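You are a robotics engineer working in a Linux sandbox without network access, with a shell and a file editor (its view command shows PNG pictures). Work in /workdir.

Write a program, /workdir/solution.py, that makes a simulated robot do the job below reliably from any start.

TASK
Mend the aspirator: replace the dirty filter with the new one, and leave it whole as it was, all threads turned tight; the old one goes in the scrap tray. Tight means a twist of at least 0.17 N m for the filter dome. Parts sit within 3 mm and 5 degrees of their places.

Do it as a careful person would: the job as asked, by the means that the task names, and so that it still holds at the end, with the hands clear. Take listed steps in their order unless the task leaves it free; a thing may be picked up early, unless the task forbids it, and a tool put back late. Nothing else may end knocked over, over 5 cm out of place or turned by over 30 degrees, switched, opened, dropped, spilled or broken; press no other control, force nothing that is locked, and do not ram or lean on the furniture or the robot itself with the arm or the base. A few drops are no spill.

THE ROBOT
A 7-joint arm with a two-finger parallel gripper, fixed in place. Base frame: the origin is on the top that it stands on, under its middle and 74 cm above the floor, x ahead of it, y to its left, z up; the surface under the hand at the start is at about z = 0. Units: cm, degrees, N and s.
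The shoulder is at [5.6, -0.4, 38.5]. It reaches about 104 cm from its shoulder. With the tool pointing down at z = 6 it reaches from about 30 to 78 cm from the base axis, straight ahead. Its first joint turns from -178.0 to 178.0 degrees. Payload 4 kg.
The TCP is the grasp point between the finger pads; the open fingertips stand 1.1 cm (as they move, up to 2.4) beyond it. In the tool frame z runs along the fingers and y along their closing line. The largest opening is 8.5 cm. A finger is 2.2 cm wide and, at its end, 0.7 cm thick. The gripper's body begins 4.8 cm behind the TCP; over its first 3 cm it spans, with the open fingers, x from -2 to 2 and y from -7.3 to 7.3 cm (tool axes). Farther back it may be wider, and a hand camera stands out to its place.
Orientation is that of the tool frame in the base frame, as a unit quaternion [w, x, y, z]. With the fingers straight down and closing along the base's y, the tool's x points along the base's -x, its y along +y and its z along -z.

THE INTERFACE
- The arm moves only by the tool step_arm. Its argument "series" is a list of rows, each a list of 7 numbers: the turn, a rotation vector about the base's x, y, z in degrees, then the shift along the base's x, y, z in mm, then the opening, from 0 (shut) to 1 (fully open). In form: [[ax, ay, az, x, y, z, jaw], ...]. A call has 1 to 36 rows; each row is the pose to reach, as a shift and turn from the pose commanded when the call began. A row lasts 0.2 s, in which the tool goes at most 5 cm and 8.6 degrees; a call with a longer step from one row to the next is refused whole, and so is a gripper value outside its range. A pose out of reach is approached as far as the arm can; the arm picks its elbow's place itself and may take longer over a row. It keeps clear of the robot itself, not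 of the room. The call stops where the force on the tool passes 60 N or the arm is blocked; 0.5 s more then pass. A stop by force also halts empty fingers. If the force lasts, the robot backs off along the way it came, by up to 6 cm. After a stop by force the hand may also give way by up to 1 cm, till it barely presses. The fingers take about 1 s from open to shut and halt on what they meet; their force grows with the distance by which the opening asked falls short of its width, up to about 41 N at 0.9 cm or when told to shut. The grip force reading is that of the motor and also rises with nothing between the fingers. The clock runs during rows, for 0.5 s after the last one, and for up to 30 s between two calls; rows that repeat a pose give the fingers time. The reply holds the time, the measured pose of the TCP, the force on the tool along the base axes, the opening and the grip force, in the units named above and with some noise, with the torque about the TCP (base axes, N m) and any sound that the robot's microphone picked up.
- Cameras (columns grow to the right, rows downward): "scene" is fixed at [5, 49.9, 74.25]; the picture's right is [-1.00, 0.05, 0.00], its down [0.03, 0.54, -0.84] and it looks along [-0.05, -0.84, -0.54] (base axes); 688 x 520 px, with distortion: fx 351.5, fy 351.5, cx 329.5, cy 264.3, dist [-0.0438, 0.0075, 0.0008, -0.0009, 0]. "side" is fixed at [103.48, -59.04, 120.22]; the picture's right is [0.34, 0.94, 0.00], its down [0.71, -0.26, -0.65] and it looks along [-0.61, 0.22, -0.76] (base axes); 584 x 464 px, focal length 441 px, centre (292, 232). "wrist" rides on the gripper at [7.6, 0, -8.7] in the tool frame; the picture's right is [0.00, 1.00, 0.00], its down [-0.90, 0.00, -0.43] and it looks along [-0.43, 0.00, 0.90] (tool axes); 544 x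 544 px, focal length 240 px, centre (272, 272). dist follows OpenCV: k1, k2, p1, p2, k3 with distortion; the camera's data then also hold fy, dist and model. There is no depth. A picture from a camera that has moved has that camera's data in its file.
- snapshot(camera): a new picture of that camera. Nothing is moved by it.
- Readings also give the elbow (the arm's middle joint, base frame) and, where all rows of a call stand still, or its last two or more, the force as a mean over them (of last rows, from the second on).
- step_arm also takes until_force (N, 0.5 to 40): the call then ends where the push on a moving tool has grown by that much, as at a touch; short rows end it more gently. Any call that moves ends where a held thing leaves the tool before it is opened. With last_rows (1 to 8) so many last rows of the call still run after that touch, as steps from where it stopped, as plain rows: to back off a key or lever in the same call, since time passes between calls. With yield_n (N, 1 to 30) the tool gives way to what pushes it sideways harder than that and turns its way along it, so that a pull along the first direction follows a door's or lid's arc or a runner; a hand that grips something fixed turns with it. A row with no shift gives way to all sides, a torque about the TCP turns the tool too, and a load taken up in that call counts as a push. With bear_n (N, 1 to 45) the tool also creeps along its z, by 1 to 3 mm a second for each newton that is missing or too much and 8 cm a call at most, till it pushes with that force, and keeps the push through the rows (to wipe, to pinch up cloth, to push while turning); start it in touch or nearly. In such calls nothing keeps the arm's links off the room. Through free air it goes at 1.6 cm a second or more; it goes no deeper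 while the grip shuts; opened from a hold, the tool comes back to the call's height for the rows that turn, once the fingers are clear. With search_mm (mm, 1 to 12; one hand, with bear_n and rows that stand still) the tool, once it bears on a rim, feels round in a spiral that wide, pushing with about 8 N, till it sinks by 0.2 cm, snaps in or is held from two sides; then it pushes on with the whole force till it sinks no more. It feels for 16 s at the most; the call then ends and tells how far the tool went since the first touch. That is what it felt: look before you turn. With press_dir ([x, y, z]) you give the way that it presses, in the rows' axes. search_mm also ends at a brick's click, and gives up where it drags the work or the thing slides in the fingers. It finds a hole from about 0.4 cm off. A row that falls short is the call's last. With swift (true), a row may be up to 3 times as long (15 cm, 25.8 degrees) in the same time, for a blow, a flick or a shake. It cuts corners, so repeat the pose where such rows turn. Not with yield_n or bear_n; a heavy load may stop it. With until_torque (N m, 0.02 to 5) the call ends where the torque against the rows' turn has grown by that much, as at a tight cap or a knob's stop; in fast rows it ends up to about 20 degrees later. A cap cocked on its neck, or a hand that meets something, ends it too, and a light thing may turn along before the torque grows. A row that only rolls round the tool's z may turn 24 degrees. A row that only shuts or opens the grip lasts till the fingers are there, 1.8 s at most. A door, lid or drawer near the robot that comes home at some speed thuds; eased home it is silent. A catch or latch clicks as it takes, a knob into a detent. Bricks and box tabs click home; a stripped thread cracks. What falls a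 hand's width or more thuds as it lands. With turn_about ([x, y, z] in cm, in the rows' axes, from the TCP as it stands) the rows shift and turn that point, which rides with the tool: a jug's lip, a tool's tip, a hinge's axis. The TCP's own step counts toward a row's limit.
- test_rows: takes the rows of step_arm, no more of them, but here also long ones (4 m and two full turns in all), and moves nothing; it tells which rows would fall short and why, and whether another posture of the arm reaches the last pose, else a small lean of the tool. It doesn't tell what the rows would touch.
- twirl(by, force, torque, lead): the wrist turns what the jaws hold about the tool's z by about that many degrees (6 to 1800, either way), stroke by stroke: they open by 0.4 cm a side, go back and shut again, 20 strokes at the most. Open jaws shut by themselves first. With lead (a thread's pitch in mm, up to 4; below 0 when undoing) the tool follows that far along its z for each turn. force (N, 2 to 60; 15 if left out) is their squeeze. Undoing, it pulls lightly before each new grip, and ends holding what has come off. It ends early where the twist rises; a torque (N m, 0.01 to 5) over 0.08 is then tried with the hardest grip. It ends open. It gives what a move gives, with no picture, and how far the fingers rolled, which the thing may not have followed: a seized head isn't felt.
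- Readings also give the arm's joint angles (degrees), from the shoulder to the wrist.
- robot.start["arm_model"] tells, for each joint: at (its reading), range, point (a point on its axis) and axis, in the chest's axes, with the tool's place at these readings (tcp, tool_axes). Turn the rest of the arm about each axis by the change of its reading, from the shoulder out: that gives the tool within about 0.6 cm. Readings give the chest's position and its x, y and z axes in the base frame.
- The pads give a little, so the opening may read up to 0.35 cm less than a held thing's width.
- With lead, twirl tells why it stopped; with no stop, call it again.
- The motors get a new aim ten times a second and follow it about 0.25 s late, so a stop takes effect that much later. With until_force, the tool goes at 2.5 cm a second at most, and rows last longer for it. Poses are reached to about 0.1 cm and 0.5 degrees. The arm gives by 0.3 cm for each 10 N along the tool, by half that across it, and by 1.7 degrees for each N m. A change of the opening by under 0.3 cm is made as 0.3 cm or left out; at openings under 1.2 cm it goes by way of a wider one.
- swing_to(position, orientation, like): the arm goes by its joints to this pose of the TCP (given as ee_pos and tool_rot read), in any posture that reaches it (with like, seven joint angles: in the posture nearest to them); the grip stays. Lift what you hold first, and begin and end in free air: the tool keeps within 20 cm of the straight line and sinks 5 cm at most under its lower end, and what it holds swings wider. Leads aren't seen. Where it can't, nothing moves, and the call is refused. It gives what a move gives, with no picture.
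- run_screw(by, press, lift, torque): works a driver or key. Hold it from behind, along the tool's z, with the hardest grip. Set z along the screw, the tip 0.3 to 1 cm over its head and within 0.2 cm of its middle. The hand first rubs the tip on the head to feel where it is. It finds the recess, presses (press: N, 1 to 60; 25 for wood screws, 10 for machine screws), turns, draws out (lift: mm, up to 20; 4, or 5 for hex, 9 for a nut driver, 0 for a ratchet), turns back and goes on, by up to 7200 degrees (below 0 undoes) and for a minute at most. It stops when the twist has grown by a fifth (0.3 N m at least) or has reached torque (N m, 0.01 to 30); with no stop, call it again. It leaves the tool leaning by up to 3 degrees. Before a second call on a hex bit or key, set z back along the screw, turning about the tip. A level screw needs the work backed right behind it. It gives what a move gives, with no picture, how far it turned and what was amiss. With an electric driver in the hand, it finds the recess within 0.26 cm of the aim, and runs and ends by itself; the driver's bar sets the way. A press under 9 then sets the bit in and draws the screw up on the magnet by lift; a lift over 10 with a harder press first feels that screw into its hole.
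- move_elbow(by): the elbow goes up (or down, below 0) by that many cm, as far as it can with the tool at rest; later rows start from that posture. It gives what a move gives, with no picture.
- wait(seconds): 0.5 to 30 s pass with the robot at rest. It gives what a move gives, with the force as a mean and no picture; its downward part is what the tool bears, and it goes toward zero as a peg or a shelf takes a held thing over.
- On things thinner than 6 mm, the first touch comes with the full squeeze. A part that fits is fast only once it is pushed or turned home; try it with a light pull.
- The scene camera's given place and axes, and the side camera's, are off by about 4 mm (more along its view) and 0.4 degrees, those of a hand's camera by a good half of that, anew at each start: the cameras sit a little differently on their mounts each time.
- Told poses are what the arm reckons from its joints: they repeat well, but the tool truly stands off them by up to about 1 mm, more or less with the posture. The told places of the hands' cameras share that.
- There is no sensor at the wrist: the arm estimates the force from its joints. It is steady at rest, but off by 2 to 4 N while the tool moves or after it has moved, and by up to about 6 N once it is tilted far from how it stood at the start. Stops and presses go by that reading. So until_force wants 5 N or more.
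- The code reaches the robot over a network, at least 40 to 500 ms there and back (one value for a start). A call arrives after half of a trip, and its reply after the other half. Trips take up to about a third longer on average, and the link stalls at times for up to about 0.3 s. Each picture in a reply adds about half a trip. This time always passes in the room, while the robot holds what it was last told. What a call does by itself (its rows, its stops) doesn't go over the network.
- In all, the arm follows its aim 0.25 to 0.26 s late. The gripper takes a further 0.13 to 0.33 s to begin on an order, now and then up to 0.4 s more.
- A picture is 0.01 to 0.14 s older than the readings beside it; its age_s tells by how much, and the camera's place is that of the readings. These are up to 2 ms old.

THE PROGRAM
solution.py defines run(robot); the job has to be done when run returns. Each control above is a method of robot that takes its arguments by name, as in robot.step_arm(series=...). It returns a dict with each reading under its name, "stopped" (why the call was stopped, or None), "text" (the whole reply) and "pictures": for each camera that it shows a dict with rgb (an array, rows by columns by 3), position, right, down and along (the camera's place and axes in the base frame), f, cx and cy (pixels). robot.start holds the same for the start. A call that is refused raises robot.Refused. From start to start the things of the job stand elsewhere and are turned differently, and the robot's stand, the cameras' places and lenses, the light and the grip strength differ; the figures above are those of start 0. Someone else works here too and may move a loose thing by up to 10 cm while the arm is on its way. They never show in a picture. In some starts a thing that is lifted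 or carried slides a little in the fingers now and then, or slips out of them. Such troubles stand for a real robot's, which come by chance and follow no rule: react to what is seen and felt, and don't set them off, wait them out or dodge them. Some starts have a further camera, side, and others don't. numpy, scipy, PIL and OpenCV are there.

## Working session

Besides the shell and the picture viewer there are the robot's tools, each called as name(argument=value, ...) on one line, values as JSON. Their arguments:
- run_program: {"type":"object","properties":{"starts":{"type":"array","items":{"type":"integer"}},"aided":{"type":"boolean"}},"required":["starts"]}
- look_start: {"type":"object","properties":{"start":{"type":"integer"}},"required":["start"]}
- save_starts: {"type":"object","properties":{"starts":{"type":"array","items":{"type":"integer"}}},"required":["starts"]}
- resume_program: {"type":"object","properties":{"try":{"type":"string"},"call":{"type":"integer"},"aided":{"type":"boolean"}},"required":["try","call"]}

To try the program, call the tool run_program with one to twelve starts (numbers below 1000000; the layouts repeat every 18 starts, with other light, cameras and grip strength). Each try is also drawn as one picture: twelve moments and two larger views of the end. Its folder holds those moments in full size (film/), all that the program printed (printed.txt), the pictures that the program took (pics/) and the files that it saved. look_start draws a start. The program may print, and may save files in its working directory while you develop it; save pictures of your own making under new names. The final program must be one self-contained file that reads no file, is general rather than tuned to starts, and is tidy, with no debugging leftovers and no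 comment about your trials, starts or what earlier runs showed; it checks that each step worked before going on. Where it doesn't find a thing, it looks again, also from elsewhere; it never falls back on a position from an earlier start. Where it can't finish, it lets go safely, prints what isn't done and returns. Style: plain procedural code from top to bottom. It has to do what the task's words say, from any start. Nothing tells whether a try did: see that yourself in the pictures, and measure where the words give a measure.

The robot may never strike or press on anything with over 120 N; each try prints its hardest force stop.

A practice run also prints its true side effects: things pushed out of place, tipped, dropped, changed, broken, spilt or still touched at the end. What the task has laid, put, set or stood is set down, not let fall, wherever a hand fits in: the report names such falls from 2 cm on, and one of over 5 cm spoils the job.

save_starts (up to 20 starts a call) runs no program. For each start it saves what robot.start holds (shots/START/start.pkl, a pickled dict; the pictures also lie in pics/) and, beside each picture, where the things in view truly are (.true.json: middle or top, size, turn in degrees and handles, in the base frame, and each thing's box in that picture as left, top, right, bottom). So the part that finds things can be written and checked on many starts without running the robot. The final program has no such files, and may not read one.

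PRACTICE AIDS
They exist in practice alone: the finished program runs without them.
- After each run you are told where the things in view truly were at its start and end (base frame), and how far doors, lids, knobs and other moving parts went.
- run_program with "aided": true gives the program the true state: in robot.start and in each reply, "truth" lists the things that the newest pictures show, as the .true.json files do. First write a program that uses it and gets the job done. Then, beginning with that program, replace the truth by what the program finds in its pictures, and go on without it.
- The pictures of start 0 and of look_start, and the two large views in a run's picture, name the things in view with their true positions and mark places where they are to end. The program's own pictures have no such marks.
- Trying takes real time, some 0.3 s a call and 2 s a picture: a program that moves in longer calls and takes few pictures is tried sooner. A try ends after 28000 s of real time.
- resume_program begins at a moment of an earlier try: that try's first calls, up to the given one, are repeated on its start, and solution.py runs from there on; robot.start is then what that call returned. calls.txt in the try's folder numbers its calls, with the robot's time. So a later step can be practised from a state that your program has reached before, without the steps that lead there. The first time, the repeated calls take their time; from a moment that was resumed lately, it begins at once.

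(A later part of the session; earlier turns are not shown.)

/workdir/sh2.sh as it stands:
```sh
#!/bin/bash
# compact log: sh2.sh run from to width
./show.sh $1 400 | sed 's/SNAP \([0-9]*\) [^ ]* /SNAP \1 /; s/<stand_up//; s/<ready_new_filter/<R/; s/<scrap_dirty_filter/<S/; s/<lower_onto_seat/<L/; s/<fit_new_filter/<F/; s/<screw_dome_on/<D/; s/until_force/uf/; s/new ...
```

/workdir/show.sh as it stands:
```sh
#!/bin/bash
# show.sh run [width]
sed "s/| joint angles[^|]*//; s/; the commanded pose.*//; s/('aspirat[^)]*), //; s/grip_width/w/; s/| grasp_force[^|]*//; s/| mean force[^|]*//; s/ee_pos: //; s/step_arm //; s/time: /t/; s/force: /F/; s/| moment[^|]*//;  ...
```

run_program(starts=[1,2,5,6,11,15], aided=true)

```text
start 1: the program ran to its end; ended at 171 s after 74 calls; force stops 0; side effects: none; picture: runs/020_start1/film.png
truly, at the start (base frame, cm): aspirator middle [60.7, -11.2, 4.2], turned 143.0 degrees; new filter middle [70.5, -24.6, 2.3], turned -147.0 degrees; filter dome middle [56.5, -8.8, 9.1], turned 143.0 degrees; dirty filter middle [56.5, -8.8, 9.1], turned 143.0 degrees; scrap tray top [41.9, 0.1, 0.4], turned 133.0 degrees; scrap tray middle [41.9, 0.1, 1.4], turned 133.0 degrees
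truly, at the end (base frame, cm): aspirator middle [60.7, -11.2, 4.2], turned 143.0 degrees; new filter middle [71.2, -18.2, 1.4], turned -70.0 degrees; filter dome middle [56.5, -8.8, 9.1], turned 143.0 degrees; dirty filter middle [56.5, -8.8, 9.1], turned 143.0 degrees; scrap tray top [41.9, 0.1, 0.4], turned 133.0 degrees; filter board middle [69.4, -28.1, 0.5], turned 139.0 degrees; scrap tray middle [41.9, 0.1, 1.4], turned 133.0 degrees
Stopped, as the hand cannot get at the new filter. Not done: standing the new filter ready; taking the dome off; putting the dirty filter in the scrap tray; pressing the new filter on; screwing the dome tight; taking the hand clear.

start 2: the program ran to its end; ended at 451 s after 159 calls; force stops 0; side effects: none; picture: runs/020_start2/film.png
truly, at the start (base frame, cm): aspirator middle [36.4, 48.7, 4.2], turned 92.0 degrees; new filter middle [30.9, 23.2, 1.9], turned -154.0 degrees; filter dome middle [35.6, 53.4, 9.1], turned 92.0 degrees; dirty filter middle [35.6, 53.4, 9.1], turned 92.0 degrees; scrap tray top [32.9, 73.2, 0.4], turned 82.0 degrees; filter leaflet middle [10.5, 49.8, 13.3], turned 87.0 degrees
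truly, at the end (base frame, cm): aspirator middle [36.3, 48.7, 4.2], turned 93.0 degrees; new filter middle [49.9, 33.1, 2.1], turned -40.0 degrees; filter dome middle [50.0, 50.5, 3.3], turned -99.0 degrees; dirty filter middle [33.0, 73.4, 1.8], turned -20.0 degrees; scrap tray top [32.9, 73.2, 0.4], turned 82.0 degrees; filter board middle [33.3, 29.6, 0.5], turned 97.0 degrees; filter leaflet middle [10.5, 49.8, 13.3], turned 87.0 degrees
Stopped, as the dirty filter is nowhere to be seen. Not done: putting the dirty filter in the scrap tray; pressing the new filter on; screwing the dome tight; taking the hand clear.

start 5: the program ran to its end; ended at 501 s after 171 calls; force stops 0; side effects: peel dirty was dropped, not set down; picture: runs/020_start5/film.png
truly, at the start (base frame, cm): aspirator middle [54.1, -19.5, 4.2], turned 121.0 degrees; new filter middle [66.4, -38.7, 2.3], turned -121.0 degrees; filter dome middle [51.1, -15.7, 9.1], turned 121.0 degrees; dirty filter middle [51.1, -15.7, 9.1], turned 121.0 degrees; scrap tray top [35.4, -5.8, 0.4], turned 145.0 degrees; filter leaflet middle [39.4, -36.6, 13.3], turned 133.0 degrees; filter board middle [67.0, -36.2, 0.5], turned 138.0 degrees; scrap tray middle [35.4, -5.8, 1.4], turned 145.0 degrees
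truly, at the end (base frame, cm): aspirator middle [54.1, -19.5, 4.2], turned 121.0 degrees; new filter middle [51.1, -15.7, 9.1], turned 141.0 degrees; filter dome middle [51.1, -15.7, 9.1], turned 45.0 degrees; dirty filter middle [36.0, -6.2, 2.5], turned 136.0 degrees; scrap tray top [35.4, -5.8, 0.4], turned 145.0 degrees; filter leaflet middle [39.4, -36.6, 13.3], turned 133.0 degrees; scrap tray middle [35.4, -5.8, 1.4], turned 145.0 degrees; filter board middle [67.0, -36.2, 0.5], turned 138.0 degrees
The new filter is in, the dome is tight and the dirty filter is in the scrap tray.

start 6: the program ran to its end; ended at 433 s after 165 calls; force stops 0; side effects: peel dirty was dropped, not set down; picture: runs/020_start6/film.png
truly, at the start (base frame, cm): aspirator middle [6.4, -60.3, 4.2], turned -42.0 degrees; new filter middle [1.1, -36.6, 2.3], turned 21.0 degrees; filter dome middle [10.4, -63.1, 9.1], turned -42.0 degrees; dirty filter middle [10.4, -63.1, 9.1], turned -42.0 degrees; scrap tray top [30.1, -71.0, 0.4], turned -79.0 degrees; filter board middle [-0.4, -39.2, 0.5], turned -39.0 degrees
truly, at the end (base frame, cm): aspirator middle [6.6, -60.1, 4.2], turned -41.0 degrees; new filter middle [-13.8, -54.6, 2.1], turned 82.0 degrees; filter dome middle [-6.8, -65.8, 3.3], turned 124.0 degrees; dirty filter middle [31.4, -74.4, 1.8], turned 40.0 degrees; scrap tray top [30.1, -71.0, 0.4], turned -79.0 degrees; filter board middle [-0.4, -39.2, 0.5], turned -39.0 degrees
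Stopped, as the dirty filter is nowhere to be seen. Not done: putting the dirty filter in the scrap tray; pressing the new filter on; screwing the dome tight; taking the hand clear.

start 11: the program ran to its end; ended at 542 s after 217 calls; force stops 0; side effects: none; picture: runs/020_start11/film.png
truly, at the start (base frame, cm): aspirator middle [56.6, 9.7, 4.2], turned 35.0 degrees; new filter middle [38.5, -3.2, 2.3], turned 155.0 degrees; filter dome middle [60.2, 13.0, 9.1], turned 35.0 degrees; dirty filter middle [60.2, 13.0, 9.1], turned 35.0 degrees; scrap tray top [73.9, 29.3, 0.4], turned 70.0 degrees; filter leaflet middle [44.0, 32.9, 13.3], turned 35.0 degrees; filter board middle [42.8, -1.8, 0.5], turned 44.0 degrees; scrap tray middle [73.9, 29.3, 1.4], turned 70.0 degrees
truly, at the end (base frame, cm): aspirator middle [56.5, 9.9, 4.2], turned 36.0 degrees; new filter middle [60.1, 13.1, 9.1], turned 25.0 degrees; filter dome middle [60.1, 13.1, 9.1], turned -5.0 degrees; dirty filter middle [74.1, 29.4, 1.8], turned -157.0 degrees; scrap tray top [73.9, 29.3, 0.4], turned 70.0 degrees; filter leaflet middle [44.0, 32.9, 13.3], turned 35.0 degrees; scrap tray middle [73.9, 29.3, 1.4], turned 70.0 degrees; filter board middle [42.8, -1.8, 0.5], turned 44.0 degrees
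The new filter is in, the dome is tight and the dirty filter is in the scrap tray.

start 15: the program ran to its end; ended at 569 s after 181 calls; force stops 0; side effects: peel dirty was dropped, not set down; picture: runs/020_start15/film.png
truly, at the start (base frame, cm): aspirator middle [23.8, 44.9, 4.2], turned 67.0 degrees; new filter middle [-2.6, 46.3, 1.4], turned 108.0 degrees; filter dome middle [25.2, 49.5, 9.1], turned 67.0 degrees; dirty filter middle [25.2, 49.5, 9.1], turned 67.0 degrees; scrap tray top [34.3, 66.2, 0.4], turned 37.0 degrees; filter board middle [3.5, 31.5, 0.5], turned 32.0 degrees; filter leaflet middle [12.9, 72.1, 13.3], turned 49.0 degrees; scrap tray middle [34.3, 66.2, 1.4], turned 37.0 degrees
truly, at the end (base frame, cm): aspirator middle [23.9, 44.8, 4.2], turned 66.0 degrees; new filter middle [25.3, 49.5, 9.1], turned 57.0 degrees; filter dome middle [25.3, 49.5, 9.1], turned -24.0 degrees; dirty filter middle [32.2, 62.2, 2.5], turned 66.0 degrees; scrap tray top [34.3, 66.2, 0.4], turned 37.0 degrees; filter leaflet middle [12.9, 72.1, 13.3], turned 49.0 degrees; scrap tray middle [34.3, 66.2, 1.4], turned 37.0 degrees; filter board middle [3.5, 31.5, 0.5], turned 32.0 degrees
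The new filter is in, the dome is tight and the dirty filter is in the scrap tray.
```

```bash
cd /workdir && python ev.py runs/020_start*; ./sh2.sh runs/020_start1 60 74 150 | grep "#"; for s in 2 6; do echo; ./sh2.sh runs/020_start$s 0 999 120 | sed -n '/DROP Oilter/,$p' | grep "SNAP\|#" | sed 's/\[N.*//' | head -n 24; done
```

```text
020_start1 insp DROP #30 thud in put_aside ready_new_filter ! Lost new filter insp ready_new_filter ! Lost new filter insp ready_new_filter ! Lost new filter insp ready_new_filter ! Stuck the hand cannot get at the new filter
020_start11 insp tw-741 DROP #45 thud in put_aside park_dome ! Lost filter dome insp DROP #77 thud in over_tray scrap_dirty_filter ! Lost dirty filter insp DROP fit_new_filter ! Lost new filter insp DROP fit_new_filter ! Lost new filter insp t11.02 snap@32 DROP #184 thud in over_seat screw_dome_on ! Lost filter dome insp t10.99 tw701 row4 top14.81
020_start15 insp DROP #40 thud in put_aside ready_new_filter ! Lost new filter insp DROP ready_new_filter ! Lost new filter insp tw-741 DROP #103 thud in over_tray scrap_dirty_filter ! Lost dirty filter insp t10.94 snap@32 DROP #137 thud in over_seat screw_dome_on ! Lost filter dome insp t10.88 tw702 row3 top14.81
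020_start2 insp tw-731 DROP scrap_dirty_filter ! Lost dirty filter inspNone insp scrap_dirty_filter ! Lost dirty filter inspNone inspNone inspNone inspNone inspNone inspNone inspNone inspNone inspNone inspNone inspNone inspNone inspNone inspNone inspNone inspNone inspNone inspNone inspNone inspNone inspNone inspNone inspNone inspNone inspNone inspNone inspNone scrap_dirty_filter ! Stuck the dirty filter is nowhere to be seen
020_start5 insp ready_new_filter ! Lost new filter insp tw-751 DROP #70 thud in over_tray scrap_dirty_filter ! Lost dirty filter insp t10.95 snap@32 DROP screw_dome_on ! Lost filter dome insp DROP park_dome ! Lost filter dome screw_dome_on ! Lost filter dome insp t10.9 tw712 row3 top14.83
020_start6 insp DROP ready_new_filter ! Lost new filter inspNone insp tw-721 DROP #89 thud in over_tray scrap_dirty_filter ! Lost dirty filter inspNone inspNone inspNone inspNone inspNone inspNone inspNone inspNone inspNone inspNone inspNone inspNone inspNone inspNone inspNone inspNone inspNone inspNone inspNone inspNone inspNone inspNone inspNone inspNone inspNone inspNone inspNone scrap_dirty_filter ! Stuck the dirty filter is nowhere to be seen
  # ready_new_filter RAISED Lost Nter
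  # likely_spots Nter -> [72.4, -17.9, 1.8] 
  # likely_spots Nter -> [72.4, -17.9, 1.8] 
  # guess_part Nter -> [71.26, -18.16, 1.08], [0.94, 0.33, 0.12], 0.90 
  # fit_part inspect Nter [71.21, -18.18, 1.37], [0.93, 0.35, 0.06], 0.81
  # bore_darkness  -> 0.53 
  # bore_darkness  -> 0.07 
  # inspect Nter -> [71.21, -18.18, 1.37], [-0.93, -0.35, -0.06] 
  # ready_new_filter RAISED Stuck the hand cannot get at the Nter

  # INJECTED DROP Oilter 3 8
  # scrap_dirty_filter RAISED Lost Oilter
62 SNAP 18 
  # likely_spots Oilter -> [50.7, 30.4, 1.8], [36.7, 62.6, 1.8], [46.5, 52.1, 1.8], [50.7, 46.5, 1.8] 
64 SNAP 19 
  # likely_spots Oilter -> [50.0, 30.4, 1.8], [38.8, 30.4, 1.8], [49.3, 37.4, 1.8] 
  # guess_part Oilter -> None 
  # guess_part Oilter -> None 
  # inspect Oilter -> None 
66 SNAP 20 
  # likely_spots Oilter -> [36.7, 63.3, 1.8], [47.2, 53.5, 1.8], [53.5, 48.6, 1.8], [29.0, 75.2, 1.8] 
  # guess_part Oilter -> [36.97, 63.31, 0.76], [-0.11, 0.99, -0.01], 0.38 
68 SNAP 21 
70 SNAP 22 
  # fit_part inspect Oilter [36.99, 63.24, 1.38], [-0.11, 0.99, -0.03], 0.35
  # inspect Oilter -> [36.99, 63.24, 1.38], [0.11, -0.99, 0.03] 
72 SNAP 23 
  # spot_tray  -> [33.0, 73.12, 86.0], 0.97 
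  # fit_outline  -> [33.0, 73.02, 81.46], 1.06 
74 SNAP 24 
  # fit_part hover Oilter [36.88, 63.22, 1.38], [0.11, -0.99, 0.03], 0.45
79 SNAP 25 
  # TRUE in hand [-0.15 -0.03  1.6 ] tilt 105 believed [-0.02 -0.    1.53] lean 15
  # fit_outline  -> [32.92, 73.23, 81.4], 0.59 

  # INJECTED DROP Oilter 8 9
  # scrap_dirty_filter RAISED Lost Oilter
93 SNAP 25 
  # likely_spots Oilter -> [-15.8, -52.9, 1.8], [31.1, -73.9, 1.8], [-3.2, -64.1, 1.8], [-7.4, -69.7, 1.8] 
95 SNAP 26 
  # likely_spots Oilter -> [-9.5, -62.7, 1.8], [-2.5, -64.1, 1.8], [-15.8, -52.9, 1.8], [-5.3, -42.4, 1.8] 
  # guess_part Oilter -> None 
  # inspect Oilter -> None 
97 SNAP 27 
  # likely_spots Oilter -> [31.8, -74.6, 1.8], [7.3, -67.6, 7.4], [-1.8, -65.5, 1.8], [-6.7, -59.9, 1.8] 
  # guess_part Oilter -> None 
  # inspect Oilter -> None 
99 SNAP 28 
  # likely_spots Oilter -> [-15.8, -52.9, 1.8], [-3.2, -64.1, 1.8], [-2.5, -44.5, 1.8], [-10.2, -57.1, 1.8] 
  # guess_part Oilter -> None 
  # guess_part Oilter -> None 
  # inspect Oilter -> None 
101 SNAP 29 
  # likely_spots Oilter -> [31.1, -73.9, 1.8], [-15.8, -52.9, 1.8], [-3.2, -64.1, 1.8], [-10.2, -57.1, 1.8] 
103 SNAP 30 
  # likely_spots Oilter -> [31.8, -74.6, 1.8], [7.3, -67.6, 7.4], [-1.8, -65.5, 1.8], [-6.0, -59.9, 1.8] 
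  # guess_part Oilter -> None 
  # inspect Oilter -> None 
105 SNAP 31 
```

```bash
cd /workdir && ls && cat build.sh && wc -l src/*.py && cat src/00_head.py src/10_motion.py
```

```text
__pycache__
a.png
a.txt
b.png
b.txt
build.sh
ds.py
ed.py
ev.py
ex1.py
ex2.py
ex3.py
ex4.py
ex5.py
ex6.py
geo.py
kin.py
lib.py
m_scene0.png
m_scene1.png
m_scene2.png
m_side0.png
m_side1.png
m_side2.png
m_wrist0.png
m_wrist1.png
m_wrist2.png
mc.py
mont.py
pics
runs
sh2.sh
shots
show.sh
solution.py
src
start0
summ.py
t1.py
t10.py
t11.py
t12.py
t13.py
t14.py
t15.py
t16.py
t17.py
t18.py
t19.py
t2.py
t20.py
t3.py
t4.py
t5.py
t6.py
t7.py
t8.py
t9.py
vs.py
#!/bin/bash
# build.sh [final | extra debug files]
cd /workdir
if [ "$1" = final ]; then cat src/[0-9]*.py > solution.py; else cat src/[0-9]*.py src/dbg_pre.py src/dbg_post.py "$@" > solution.py; fi
python -m py_compile solution.py && wc -l solution.py
python -m pyflakes solution.py 2>/dev/null
   57 src/00_head.py
  288 src/10_motion.py
  189 src/20_vision.py
  120 src/21_parts.py
  138 src/30_find.py
  186 src/40_handle.py
  232 src/50_job.py
   17 src/dbg_drop.py
   33 src/dbg_post.py
   34 src/dbg_pre.py
   42 src/exp_a.py
   37 src/exp_b.py
   51 src/exp_c.py
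   42 src/exp_d.py
   70 src/exp_e.py
   23 src/exp_f.py
 1559 total
"""Replace the aspirator's dirty filter with the new one and screw the dome back on."""
import contextlib
import functools
import itertools

import cv2
import numpy as np
from scipy.ndimage import map_coordinates
from scipy.optimize import least_squares, minimize
from scipy.spatial.transform import Rotation

# Lengths are in cm, angles in degrees, forces in N.
UP = np.array([0.0, 0.0, 1.0])
FINGERS_DOWN = np.diag([1.0, -1.0, -1.0])
SHOULDER = np.array([6.0, 0.0, 38.5])
UPPER_ARM, FOREARM, HAND = 42.1, 31.4, 31.0
FULL_OPENING = 8.5
CAMERA = np.array([7.6, 0.0, -8.6])

# The aspirator's housing: its outline as two rings (half sizes, corner radius, height), and its
# collar, spigot, gauge and hose nipple as drums (x, y, radius, top).
HOUSING = dict(half=(10.0, 6.0), top=5.6, seat=(4.8, 0.0),
               rings=[((10.0, 6.0), 1.9, 1.0), ((9.93, 5.92), 1.8, 5.57)],
               drums=[(4.8, 0.0, 2.3, 7.0), (4.8, 0.0, 0.5, 8.5), (-4.8, 0.3, 2.8, 6.6), (6.3, -6.6, 0.9, 4.0)])
TRAY = dict(half=(6.5, 5.0), top=2.8, floor=0.4, rings=[((5.5, 4.0), 1.3, 0.1), ((6.45, 4.95), 1.5, 2.7)])
LEAFLET = dict(half=(21.0, 9.65), top=26.5, slope=0.577)

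# The three round parts. A part's axis points from its open end to its closed end. Its skin is a
# profile of (radius, height) corners, each with the colour of the surface that leads up to it.
PARTS = {
    "new filter": dict(radius=1.4, half=2.1, opening=4.6, hold=1.7, signs=["blue"], skin=[
        (0.0, -2.1, None), (1.4, -2.1, "blue"), (1.4, -1.67, "blue"), (1.4, 1.67, "white"),
        (1.4, 2.1, "blue"), (0.0, 2.1, "blue")]),
    "dirty filter": dict(radius=1.4, half=2.1, opening=4.6, hold=1.7, signs=["brown", "slate"], skin=[
        (0.0, -2.1, None), (1.4, -2.1, "slate"), (1.4, -1.67, "slate"), (1.4, 1.67, "brown"),
        (1.4, 2.1, "slate"), (0.0, 2.1, "slate")]),
    "filter dome": dict(radius=2.6, half=3.3, opening=7.6, hold=0.9, signs=["teal"], skin=[
        (2.2, -2.1, None), (2.2, -3.3, "teal"), (2.6, -3.3, "teal"), (2.6, -2.1, "teal"), (2.2, -2.1, "teal"),
        (2.55, -2.1, "glass"), (2.55, 2.6, "glass"), (1.9, 3.3, "glass"), (0.0, 3.3, "glass")]),
}
SEATED_Z = 9.1
CRUISE_Z = 17.0
BORE_DARKNESS = 0.25
GOOD_FIT = 0.35
THREAD_PITCH_MM = 4.0
TIGHT_NM = 0.3

state = {}


class Stuck(Exception):
    """The job cannot be carried on."""


class Lost(Exception):
    """The part named is not where it was thought to be, in the hand or on the table."""


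# ---------------------------------------------------------------- geometry

def wrap(angle):
    return (angle + 180.0) % 360.0 - 180.0


def unit(vector):
    return vector / np.linalg.norm(vector)


def level(heading):
    return np.array([np.cos(np.radians(heading)), np.sin(np.radians(heading)), 0.0])


def heading_of(vector):
    return float(np.degrees(np.arctan2(vector[1], vector[0])))


def bearing(point):
    return heading_of(point[:2] - SHOULDER[:2])


def polar(radius, azimuth, z):
    return np.r_[SHOULDER[:2], z] + radius * level(azimuth)


def tool_axes(heading, lean=0.0, roll=0.0):
    """The camera's side faces the heading; a positive lean raises the camera."""
    return Rotation.from_euler("ZXY", [heading, roll, -lean], degrees=True).as_matrix() @ FINGERS_DOWN


def tool_angles(axes):
    heading, roll, pitch = Rotation.from_matrix(axes @ FINGERS_DOWN).as_euler("ZXY", degrees=True)
    return np.array([heading, -pitch, roll])


def to_world(place, points):
    """Points given in the frame of a place (x, y, yaw) on the table."""
    return np.asarray(points, float) @ np.array([level(place[2]), level(place[2] + 90), UP]) + [place[0], place[1], 0]


def to_local(place, points):
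    return (points - [place[0], place[1], 0]) @ np.array([level(place[2]), level(place[2] + 90), UP]).T


def seat():
    return to_world(state["housing"], [*HOUSING["seat"], SEATED_Z])


def on_seat(point):
    return np.linalg.norm((point - seat())[:2]) < 1.0


def fingertip(opening):
    """How far the fingertips stand beyond the TCP."""
    return np.sqrt(5.7 ** 2 - (opening / 2 - 0.63) ** 2) - 3.3


def posture(tcp, axes):
    """Elbow, wrist and the three wrist joints' angles with the elbow up; None if out of reach."""
    wrist = tcp - HAND * axes[:, 2]
    span = np.linalg.norm(wrist - SHOULDER)
    if not 27.0 < span < UPPER_ARM + FOREARM - 0.7:
        return None
    outward, sideways = level(bearing(wrist)), level(bearing(wrist) + 90)
    rise = np.arcsin((wrist - SHOULDER)[2] / span)
    rise += np.arccos((UPPER_ARM ** 2 + span ** 2 - FOREARM ** 2) / (2 * UPPER_ARM * span))
    elbow = SHOULDER + UPPER_ARM * (np.cos(rise) * outward + np.sin(rise) * UP)
    forearm = unit(wrist - elbow)
    hinge = unit(np.cross(forearm, axes[:, 2]) + 1e-9 * sideways)
    hinge *= np.sign(hinge @ sideways)
    swivel = np.degrees(np.arccos(min(1.0, hinge @ sideways)))
    bend = np.degrees(np.arctan2(np.cross(forearm, axes[:, 2]) @ hinge, forearm @ axes[:, 2]))
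    spin = np.degrees(np.arctan2(hinge @ axes[:, 0], -hinge @ axes[:, 1]))
    return elbow, wrist, (swivel, bend, spin)


def hand_spheres(opening):
    """Spheres (x, y, z, radius) in the tool frame that cover the hand and its cameras."""
    pad, tip = opening / 2 + 0.4, fingertip(opening) - 0.4
    groups = [((-0.7, 0.7), (-pad, pad), (tip, tip - 1.2, tip - 2.4), 0.4),
              ((-0.7, 0.7), (-pad - 1.1, pad + 1.1), (tip - 4.6,), 1.3),
              ((0,), (-5.3, -2.7, 0, 2.7, 5.3), (-6.6,), 2.1),
              ((0,), (-1.5, 1.5), (-11.5,), 4.2),
              ((-3.8,), (0,), (-10.5,), 1.8),
              ((7.8,), (0,), (-9.9,), 2.4),
              ((6.2,), (-3, 0, 3), (-15.5,), 2.3),
              ((0,), (0,), (-16, -21, -26), 4.8)]
    return np.array([(*centre, radius) for *grid, radius in groups for centre in itertools.product(*grid)])


def box_distance(points, place, half, top):
    local = to_local(place, points)
    excess = np.c_[np.abs(local[:, :2]) - half, local[:, 2] - top]
    return np.linalg.norm(np.maximum(excess, 0), axis=1) + np.minimum(excess.max(axis=1), 0)


def drum_distance(points, centre, axis, radius, half):
    along = (points - centre) @ axis
    return np.maximum(np.abs(along) - half, np.linalg.norm(points - centre - np.outer(along, axis), axis=1) - radius)


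def obstacle_distance(points, but=()):
    """Distance of each point from the nearest thing that stands on the table."""
    gaps = [box_distance(points, (0, 0, 0), (17.0, 17.0), 14.0)]
    if "table" not in but:
        gaps.append(points[:, 2] - 0.9)
    if "housing" in state:
        local = to_local(state["housing"], points)
        gaps.append(box_distance(points, state["housing"], HOUSING["half"], HOUSING["top"]))
        gaps += [drum_distance(local, [x, y, 0], UP, radius, top) for x, y, radius, top in HOUSING["drums"]]
    if "tray" in state:
        wall = box_distance(points * [1, 1, 0], state["tray"], TRAY["half"], np.inf)
        gaps.append(np.hypot(np.maximum(wall, -wall - 0.6).clip(0), (points[:, 2] - TRAY["top"]).clip(0)))
    if "leaflet" in state:
        local = to_local(state["leaflet"], points)
        face = (LEAFLET["slope"] * local[:, 2] - local[:, 1] - LEAFLET["half"][1]) / np.hypot(1, LEAFLET["slope"])
        gaps.append(np.maximum(box_distance(points, state["leaflet"], LEAFLET["half"], LEAFLET["top"]), face) - 0.7)
    for name, (centre, axis) in state["parts"].items():
        if name not in but and name != state["held"]:
            gaps.append(drum_distance(points, centre, axis, PARTS[name]["radius"], PARTS[name]["half"]))
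    return np.min(gaps, axis=0)


def clearance(tcp, axes, opening, but=()):
    """Smallest gap between the arm, with what it holds, and the things around; -inf if out of reach."""
    arm = posture(tcp, axes)
    if arm is None or abs(arm[2][1]) > 112 or (arm[2][0] > 75 and abs(arm[2][1]) > 7):
        return -np.inf
    spheres = hand_spheres(opening)
    if state["held"]:
        part, (centre, axis) = PARTS[state["held"]], state["in hand"]
        ends = [(*(centre + side * (part["half"] - 0.6 * part["radius"]) * axis), 1.15 * part["radius"])
                for side in (-1, 1)]
        spheres = np.vstack([spheres, ends])
    links = np.vstack([np.linspace(arm[0], arm[1], 5), np.linspace(arm[0], SHOULDER, 5)[1:4]])
    points = np.vstack([spheres[:, :3] @ axes.T + tcp, links])
    radii = np.r_[spheres[:, 3], np.full(len(links), 5.8)]
    return float((obstacle_distance(points, but) - radii).min())


def wrist_at_ease(tcp, axes):
    """Whether the wrist takes this pose well away from its joints' ends."""
    arm = posture(tcp, axes)
    return arm is not None and arm[2][0] < 65 and arm[2][1] > -102 and abs(arm[2][2]) < 158


# ---------------------------------------------------------------- motion

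def note(reply):
    w, x, y, z = reply["tool_rot"]
    state.update(reply=reply, tcp=np.array(reply["ee_pos"], float),
                 axes=Rotation.from_quat([x, y, z, w]).as_matrix())
    name = state["held"]
    if name and (reply["grip_width"] < 2 * PARTS[name]["radius"] - 0.7 or "left the tool" in reply["text"]):
        state["parts"][name], state["held"] = held_pose(), None
        raise Lost(name)
    return reply


def send(poses, **options):
    """Run through poses (tcp, axes) in calls of up to 36 rows; returns the last reply."""
    tcp, axes = state["tcp"], state["axes"]
    for first in range(0, len(poses), 36):
        batch = poses[first:first + 36]
        rows = [[*Rotation.from_matrix(a @ axes.T).as_rotvec(degrees=True), *(10 * (p - tcp)),
                 state["opening"] / FULL_OPENING] for p, a in batch]
        reply = note(state["robot"].step_arm(series=np.round(rows, 4).tolist(), **options))
        if reply["stopped"] or np.linalg.norm(state["tcp"] - batch[-1][0]) > 2.0:
            break
        tcp, axes = batch[-1]
    return reply


def line(start, goal, step=3.5):
    """Poses on the straight way from one pose to another."""
    turn = Rotation.from_matrix(goal[1] @ start[1].T).as_rotvec(degrees=True)
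    count = int(np.ceil(max(np.linalg.norm(goal[0] - start[0]) / step, np.linalg.norm(turn) / 7.5, 1)))
    return [(start[0] + k * (goal[0] - start[0]), Rotation.from_rotvec(k * turn, degrees=True).as_matrix() @ start[1])
            for k in np.arange(1, count + 1) / count]


def arc(*stops):
    """Poses on the way round the arm's base, with the wrist turned the way that its last joint allows."""
    ends = np.array([[bearing(tcp), np.linalg.norm(tcp[:2] - SHOULDER[:2]), tcp[2], *tool_angles(axes)] for tcp, axes in stops])
    ends[:, 3] = wrap(ends[:, 3] - ends[:, 0])
    ends[0, 3] += 360 * round((state["reply"]["joint angles"][6] - ends[0, 3]) / 360)
    poses = []
    for first, last in zip(ends, ends[1:]):
        change = last - first
        length = np.linalg.norm([np.radians(change[0]) * max(first[1], last[1]), change[1], change[2]])
        turn = np.hypot(change[0] + change[3], abs(change[4]) + abs(change[5]))
        count = int(np.ceil(max(length / 3.5, turn / 7.5, 1)))
        for azimuth, radius, z, spin, lean, roll in np.linspace(first, last, count + 1)[1:]:
            poses.append((polar(radius, azimuth, z), tool_axes(azimuth + spin, lean, roll)))
    return poses


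def here():
    return state["tcp"], state["axes"]


def shift(tcp, axes=None, step=3.5, **options):
    return send(line(here(), (tcp, state["axes"] if axes is None else axes), step), **options)


def settle(tcp, axes):
    """Take out what a move has left of its error."""
    for _ in range(2):
        if np.linalg.norm((state["tcp"] - tcp)[:2]) > 0.07:
            send(line(here(), (tcp, axes)) + [(tcp, axes)])


def route(tcp, axes):
    """A short way up, across and down to a pose that keeps clear of everything; long ways pass over loose things.

    Where the arm cannot go across directly, it goes by way of an upright pose that is easy to reach.
    """
    opening = max(state["opening"], state["reply"]["grip_width"])
    cruise = CRUISE_Z if np.linalg.norm((tcp - state["tcp"])[:2]) > 12 else 0.0
    azimuth = (bearing(state["tcp"]) + bearing(tcp)) / 2
    detours = [(0, [])] + [(z, [(polar(56, azimuth, z), tool_axes(azimuth))]) for z in (20, 30, 40)]
    drawn_in = [(polar(62, bearing(end), CRUISE_Z), turn) for end, turn in (here(), (tcp, axes))]
    detours += [(50, drawn_in[:1] + detours[1][1]), (50, detours[1][1] + drawn_in[1:])]
    lifts = [[(lift + 2 * max(cruise - end[2] - lift, 0), lift) for lift in (0, 3, 6, 10, 14, 19, 25, 32)
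              if clearance(end + lift * UP, turn, opening) > -1] for end, turn in (here(), (tcp, axes))]
    best = -np.inf, None
    for (_, first), (_, last), (_, via) in sorted(itertools.product(*lifts, detours), key=lambda way: sum(c for c, _ in way)):
        up, over = (state["tcp"] + first * UP, state["axes"]), (tcp + last * UP, axes)
        sweep = arc(up, *via, over)
        margin = clearance(*up, opening) + 1.0
        for pose in sweep:
            if margin > best[0] + 0.1:
                margin = min(margin, clearance(*pose, opening))
        if margin > best[0] + 0.1:
            best = margin, line(here(), up) * (first > 0) + sweep + line(over, (tcp, axes)) * (last > 0)
        if margin > 2.0:
            break
    if best[0] < 0.3:
        raise Stuck("there is no free way for the arm")
    return best[1]


def travel(tcp, axes):
    """Go to a pose through free air, and make sure of having got there."""
    for _ in range(3):
        send(route(tcp, axes))
        if state["reply"]["elbow"][2] < posture(tcp, axes)[0][2] - 1.5:
            note(state["robot"].move_elbow(by=30))
        turn = Rotation.from_matrix(axes @ state["axes"].T).magnitude()
        if np.linalg.norm(state["tcp"] - tcp) < 0.6 and np.degrees(turn) < 3:
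            return
    raise Stuck("the arm does not get to where it has to go")


def set_opening(opening):
    state["opening"] = min(opening, FULL_OPENING)
    return send([here()] * 2)


def held_pose():
    centre, axis = state["in hand"]
    return state["tcp"] + state["axes"] @ centre, state["axes"] @ axis


def let_go():
    name, state["held"] = state["held"], None
    state["parts"][name] = settled(name, *held_pose())
    set_opening(state["reply"]["grip_width"] + 1.9)


def rise(distance):
    return shift(state["tcp"] + distance * UP)


def lower_to_touch(distance, force=5.0):
    """Go down slowly by at most this far; tells whether something was touched."""
    return bool(shift(state["tcp"] - distance * UP, step=0.12, until_force=force)["stopped"])


def clicks(reply):
    return "snap" in reply["text"] or "click" in reply["text"]


def bear(force, rows=8, **options):
    """Push straight down with this force; tells whether a click was heard."""
    return clicks(send([here()] * rows, bear_n=force, press_dir=[0, 0, -1], **options))
```

```bash
cd /workdir && cat src/20_vision.py src/21_parts.py
```

```text
# ---------------------------------------------------------------- pictures

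def ramp(values, low, high):
    return np.clip((values - low) / (high - low), 0.0, 1.0)


def project(view, points):
    """Pixels of points, allowing for the measured error of the camera's mount."""
    turn = Rotation.from_rotvec(view["axes"] @ state["mount"][3:], degrees=True).as_matrix()
    rays = (points - eye(view)) @ turn @ np.array([view["right"], view["down"], view["along"]]).T
    return view["f"] * rays[..., :2] / np.maximum(rays[..., 2:], 1e-3) + [view["cx"] - 0.5, view["cy"] - 0.5]


def eye(view):
    return view["position"] + view["axes"] @ state["mount"][:3]


def sample(image, pixels):
    """An image's values at any array of pixels; 0 outside of it."""
    return map_coordinates(image, [pixels[..., 1], pixels[..., 0]], order=1)


def hand_mask(view):
    """1 where the picture shows the room, 0 where the hand is in the way."""
    mask = np.ones(view["rgb"].shape[:2], np.float32)
    gap, tip = view["opening"] / 2, fingertip(view["opening"])
    for side in (-1, 1):
        outline = [(1.25, gap - 0.1, tip + 0.2), (1.25, gap + 1.0, tip + 0.2), (1.4, gap + 1.7, tip - 2.5),
                   (2.1, gap + 3.2, tip - 5.0), (2.1, gap - 0.1, tip - 5.0)]
        corners = np.array([(x * front, y * side, z) for x, y, z in outline for front in (-1, 1)])
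        pixels = project(view, corners @ view["axes"].T + view["tcp"])
        cv2.fillConvexPoly(mask, cv2.convexHull(np.int32(np.round(pixels))), 0.0)
    mask[int(project(view, view["tcp"] + view["axes"] @ [2.0, 0, -4.2])[1]):] = 0.0
    return mask


def read_colours(view):
    """Maps from -1 (is not) to 1 (is) for each colour, judged against the table's; 0 where unseen."""
    light = np.log(cv2.GaussianBlur(view["rgb"].astype(np.float32), (0, 0), 0.6) + 8.0)
    tint = light[..., [0, 2]] - light[..., [1]]
    seen = hand_mask(view)
    if "table tint" not in state:
        green = (tint.sum(axis=2) < -0.16) & (tint[..., 0] < 0) & (light[..., 1] > 4.2) & (seen > 0)
        state["table tint"] = np.median(tint[green], axis=0)
    near = (np.linalg.norm(tint - state["table tint"], axis=2) < 0.06) & (seen > 0)
    tint -= np.median(tint[near], axis=0) if near.sum() > 5000 else state["table tint"]
    red, blue = tint[..., 0], tint[..., 1]
    bright = light[..., 1] - np.median(light[..., 1][near if near.sum() > 5000 else seen > 0])
    shares = dict(
        table=ramp(np.hypot(red, blue), 0.14, 0.04),
        thing=ramp(np.hypot(red, blue), 0.04, 0.14),
        white=np.minimum(ramp(np.hypot(red - 0.16, blue - 0.11), 0.17, 0.07), ramp(bright, -1.5, -1.1)),
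        blue=np.minimum(ramp(blue - red, 0.1, 0.5), ramp(blue, 0.14, 0.28)),
        teal=np.minimum(ramp(blue - red, 0.08, 0.24), ramp(blue, 0.34, 0.24)),
        glass=np.maximum(ramp(blue - red, 0.01, 0.06), 0.6 * (view["rgb"][..., 2] > 252)),
        slate=np.minimum(ramp(blue - red, 0.05, 0.25), ramp(bright, 0.1, -0.2)),
        brown=np.minimum(ramp(red - blue, 0.3, 0.7), ramp(bright, -0.2, -0.6)))
    view.update({name: np.float32((2 * share - 1) * seen) for name, share in shares.items()}, bright=bright, seen=seen)
    return view


def look():
    picture = state["robot"].snapshot(camera="wrist")["pictures"]["wrist"]
    view = {key: np.asarray(value) for key, value in picture.items()}
    return read_colours(dict(view, tcp=state["tcp"], axes=state["axes"], opening=state["reply"]["grip_width"]))


# ---------------------------------------------------------------- the things that stand still

def rounded(half, radius, z, count=7):
    """Points round a rectangle with round corners."""
    return np.array([np.r_[np.sign(level(quarter + 45)[:2]) * (np.array(half) - radius), z] + radius * level(quarter + turn)
                     for quarter in (0, 90, 180, 270) for turn in np.linspace(0, 90, count)])


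def patch(xs, ys, zs):
    return np.array(list(itertools.product(xs, ys, zs)), float)


def frame(half, z):
    """Points along the four sides of a rectangle."""
    steps = np.linspace(-0.8, 0.8, 7)
    return np.vstack([patch(half[0] * steps, (-half[1], half[1]), [z]), patch((-half[0], half[0]), half[1] * steps, [z])])


def best_place(view, marks, places):
    """The place (x, y, yaw) at which the marks (points, colour) best have their colours, and how well they do."""
    nearby = patch(*[np.linspace(-1, 1, 5)] * 3) * [1.5, 1.5, 8.0]
    for scale in (1.0, 0.5, 0.25, 0.0):
        cos, sin = np.cos(np.radians(places[:, 2:])), np.sin(np.radians(places[:, 2:]))
        scores, in_sight = np.zeros((2, len(places)))
        for points, colour in marks:
            x, y, z = points.T
            spots = np.stack([places[:, :1] + cos * x - sin * y, places[:, 1:2] + sin * x + cos * y, z + 0 * cos], axis=-1)
            pixels = project(view, spots)
            scores += sample(view[colour], pixels).mean(axis=1)
            in_sight += 0.3 + 0.7 * sample(view["seen"], pixels).mean(axis=1)
        best = np.argmax(scores)
        places = places[best] + scale * nearby
    return places[0], scores[best] / in_sight[best]


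def within_reach(step, z):
    spots = patch(np.arange(-90, 96, step), np.arange(-90, 90, step), [z])
    return spots[np.abs(np.linalg.norm(spots[:, :2] - SHOULDER[:2], axis=1) - 55) < 35]


def white_places(view, z):
    """Places, turned every way, wherever the picture shows white."""
    spots = within_reach(1.5, z)
    spots = spots[sample(view["white"], project(view, spots)) > 0]
    return np.array([(x, y, yaw) for x, y, _ in spots for yaw in range(0, 180, 15)] or [(0.0, 0.0, 0.0)])


def spot_housing(view):
    """The housing's rough place, with its x toward the dome, which is darker than the gauge."""
    top = HOUSING["top"]
    marks = [(np.vstack([frame((9.0, 5.0), top), patch((-6, -3, 0, 3, 6), (-3.5, 3.5), [top])]), "white"),
             (frame((11.2, 7.2), top), "table")]
    place, score = best_place(view, marks, white_places(view, top))
    ends = [to_world(place, patch(side * np.arange(3.8, 6, 0.5), (-1, 0, 1), (7, 9, 11))) for side in (1, -1)]
    shades = [sample(view["bright"], project(view, end)).mean() for end in ends]
    return place + [0, 0, 180 * (shades[0] > shades[1])], score


def spot_tray(view):
    top = TRAY["top"]
    marks = [(patch(np.linspace(-4.5, 4.5, 6), np.linspace(-3, 3, 4), [TRAY["floor"]]), "white"),
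             (frame((6.0, 4.5), top), "thing"), (frame((7.3, 5.8), top), "table")]
    places = white_places(view, top)
    apart = box_distance(places * [1, 1, 0], state["housing"], HOUSING["half"], 1) > 2
    return best_place(view, marks, places[apart] if apart.any() else places)


def on_face(xs, zs):
    """Points of the leaflet's leaning face."""
    return np.array([(x, LEAFLET["slope"] * z - LEAFLET["half"][1], z) for x in xs for z in zs])


def spot_leaflet(view):
    marks = [(np.vstack([on_face(np.arange(-20, 21, 2.5), (0.7, 4)), on_face((-20.2, 20.2), range(1, 26, 2))]), "white"),
             (np.vstack([on_face(np.arange(-20, 21, 2.5), [0.0]) - [0, 1, 0], on_face((-22, 22), range(1, 14, 2))]), "table")]
    behind = patch(np.arange(-24, 25, 2), np.arange(14, 40, 1.5), np.arange(-40, 41, 5))
    places = np.c_[to_world(state["housing"], behind)[:, :2], state["housing"][2] + behind[:, 2]]
    return best_place(view, marks, places)


def outline(view, shape, place):
    return project(view, to_world(place, np.vstack([rounded(*ring) for ring in shape["rings"]])))


def table_edges(view, expected, reach):
    """Pixels and outward normals where a thing meets the table, sought this far from its expected outline."""
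    hull = cv2.convexHull(np.float32(expected))[:, 0].astype(float)
    sides = np.roll(hull, -1, axis=0) - hull
    lengths = np.linalg.norm(sides, axis=1)
    stations = np.linspace(0, lengths.sum(), 200, endpoint=False)
    side = np.searchsorted(np.cumsum(lengths), stations, side="right")
    along = sides[side] / lengths[side, None]
    pixels = hull[side] + along * (stations - (np.cumsum(lengths) - lengths)[side])[:, None]
    normals = along[:, ::-1] * [1, -1]
    offsets = np.arange(-reach, reach + 0.1, 0.5)
    profiles = sample(view["table"], pixels[:, None] + normals[:, None] * offsets[:, None])
    clean = (profiles[:, 0] < -0.8) & (profiles[:, -1] > 0.8)
    return (pixels - normals * 0.25 * profiles.sum(axis=1, keepdims=True))[clean], normals[clean]


def fit_outline(views, shape, place, calibrate=False):
    """The exact place of the housing or the tray, and the share of its shorter sides that was found there.

    With calibrate, views from several sides also give the error of the camera's mount.
    """
    def misfit(guess, edges):
        if calibrate:
            state["mount"] = guess[4:]
        gaps = [(normals @ outline(view, shape, guess[:3]).T).max(axis=1) + guess[3] - (normals * pixels).sum(axis=1)
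                for view, (pixels, normals) in zip(views, edges)]
        return np.concatenate([*gaps, (guess - start) * stiffness[:len(guess)]])

    guess = start = np.r_[place, 1.0, np.zeros(6 if calibrate else 0)]
    stiffness = np.array([0.01, 0.01, 0.01, 1, 5, 5, 5, 40, 40, 40])
    for reach in (12, 7, 4):
        edges = [table_edges(view, outline(view, shape, guess[:3]), reach) for view in views]
        guess = least_squares(misfit, guess, args=(edges,), loss="soft_l1", f_scale=0.5).x
    normals = np.vstack([normals for _, normals in edges])
    normals = normals[np.abs(misfit(guess, edges)[:len(normals)]) < 1.0]
    return guess[:3], np.linalg.eigvalsh(normals.T @ normals)[0] / (75 * len(views))


# ---------------------------------------------------------------- the round parts

@functools.lru_cache
def skin(name):
    """For each colour of a part: points on its surface, and their outward normals times their areas."""
    patches = {}
    around = np.array([level(angle) for angle in np.arange(0, 360, 7.5)])
    corners = PARTS[name]["skin"]
    for (r0, z0, _), (r1, z1, colour) in zip(corners, corners[1:]):
        count = int(np.ceil(np.hypot(r1 - r0, z1 - z0) / 0.12))
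        for share in (np.arange(count) + 0.5) / count:
            radius, z = r0 + share * (r1 - r0), z0 + share * (z1 - z0)
            normals = ((z1 - z0) * around - (r1 - r0) * UP) * radius / count
            patches.setdefault(colour, []).append(np.c_[radius * around + z * UP, normals])
    return {colour: np.hsplit(np.vstack(rings), 2) for colour, rings in patches.items()}


def across(axis):
    """Two unit vectors square to an axis and to each other."""
    first = unit(np.cross(axis, np.eye(3)[np.argmin(np.abs(axis))]))
    return np.array([first, np.cross(axis, first)])


def likeness(views, name, centre, axis):
    """The solid angle over which the pictures agree with a part in this pose, and its share of what is in sight."""
    basis = np.vstack([across(axis), axis])
    agreed, in_sight = 0.0, 1e-9
    for view in views:
        for colour, (points, normals) in skin(name).items():
            rays = basis @ (eye(view) - centre) - points
            angles = (normals * rays).sum(axis=1) / np.linalg.norm(rays, axis=1) ** 3
            pixels = project(view, centre + points[angles > 0] @ basis)
            agreed += angles[angles > 0] @ sample(view[colour], pixels)
            in_sight += angles[angles > 0] @ (0.3 + 0.7 * sample(view["seen"], pixels))
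    return agreed, agreed / in_sight


def fit_part(views, name, centre, axis, shifts=np.eye(3), turns=None):
    """The best centre and axis near the given ones, and how well they fit; it may shift and turn only as told."""
    turns = across(axis) if turns is None else np.reshape(turns, (-1, 3))

    def pose(change):
        turn = Rotation.from_rotvec(0.4 * change[len(shifts):] @ turns)
        return centre + change[:len(shifts)] @ shifts, turn.apply(axis)

    change = np.zeros(len(shifts) + len(turns))
    for size in (0.5, 0.15):
        simplex = np.vstack([change, change + size * np.eye(len(change))])
        change = minimize(lambda trial: -likeness(views, name, *pose(trial))[0], change, method="Nelder-Mead",
                          options=dict(initial_simplex=simplex, xatol=0.01, fatol=1.0, maxfev=300)).x
    return (*pose(change), likeness(views, name, *pose(change))[1])


def rest_height(name, axis):
    """Height of a part's centre over its lowest point."""
    return PARTS[name]["half"] * abs(axis[2]) + PARTS[name]["radius"] * np.linalg.norm(axis[:2])


def settled(name, centre, axis):
    """The pose into which a part tips when it is let go on a level surface."""
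    rest = UP * np.sign(axis[2]) if abs(axis[2]) > 0.83 else unit(axis * [1, 1, 0])
    return centre + (rest_height(name, rest) - rest_height(name, axis)) * UP, rest


def likely_spots(view, name):
    """Where the picture shows a part's telling colours, the strongest first; printed colours are left out."""
    part = PARTS[name]
    room = np.zeros_like(view["seen"])
    table = cv2.findNonZero(cv2.erode(np.uint8(view["table"] > 0.9), np.ones((9, 9))))
    if table is not None:
        cv2.fillConvexPoly(room, cv2.convexHull(table), 1.0)
    prints = [to_world(state["housing"], patch((-9, 9), (-6.3, -5.7), (0, 5.6)))] * (name != "new filter")
    if "leaflet" in state:
        prints += [to_world(state["leaflet"], on_face((x, x + 7), (z, z + 5))) for x in range(-21, 21, 7) for z in range(1, 26, 5)]
    for corners in prints:
        if ((corners - eye(view)) @ view["along"]).min() > 2:
            cv2.fillConvexPoly(room, cv2.convexHull(np.int32(project(view, corners))), 0.0)
    shown = np.max([view[colour] + view["seen"] for colour in part["signs"]], axis=0) / 2
    strength = cv2.GaussianBlur(room * ramp(shown, 0.15, 0.7), (0, 0), view["f"] * 2.1 / eye(view)[2])
    spots = within_reach(0.7, part["radius"] + 0.4)
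    spots[box_distance(spots, state["housing"], HOUSING["half"], HOUSING["top"]) < 0, 2] += HOUSING["top"]
    values = sample(strength, project(view, spots))
    for other, (centre, _) in state["parts"].items():
        if other != name and not on_seat(centre):
            values[np.linalg.norm((spots - centre)[:, :2], axis=1) < PARTS[other]["radius"] + 1.2] = 0
    found = []
    while len(found) < 4 and values.max() > 0.012:
        found.append(spots[np.argmax(values)])
        values[np.linalg.norm((spots - found[-1])[:, :2], axis=1) < 7] = 0
    return found


def guess_part(view, name, spot):
    """Try a part lying every way and standing on either end round a spot; the best of these, fitted, or None."""
    part = PARTS[name]
    steps = np.linspace(-1, 1, 5) * part["half"]
    floor = spot[2] - part["radius"]
    axes = [UP, -UP] + [level(yaw) for yaw in range(0, 360 if name == "filter dome" else 180, 20)]
    poses = [(np.r_[spot[:2] + step[:2], floor + rest_height(name, axis)], axis)
             for axis in axes for step in patch(steps, steps, [0])]
    poses.sort(key=lambda pose: -likeness([view], name, *pose)[0])
    fits = [fit_part([view], name, *pose) for pose in poses[:3]]
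    fits = [fit for fit in fits if fit[2] > GOOD_FIT and -2.5 < fit[0][2] - rest_height(name, fit[1]) - floor < 3.5]
    return max(fits, key=lambda fit: likeness([view], name, *fit[:2])[0], default=None)


def bore_darkness(views, centre, axis):
    """How much darker than its rim the middle of the filter's end at +axis is, in the view that best faces it.

    An end that no view faces gets the value that lies between a bore's and a closed end's.
    """
    end = centre + PARTS["new filter"]["half"] * axis
    view = max(views, key=lambda view: unit(eye(view) - end) @ axis)
    if unit(eye(view) - end) @ axis < 0.25:
        return BORE_DARKNESS
    ring = np.array([level(angle)[:2] for angle in range(0, 360, 15)]) @ across(axis)
    shade = [np.median(sample(view["bright"], project(view, end + radius * ring))) for radius in (0.25, 0.95)]
    return shade[1] - shade[0]
```

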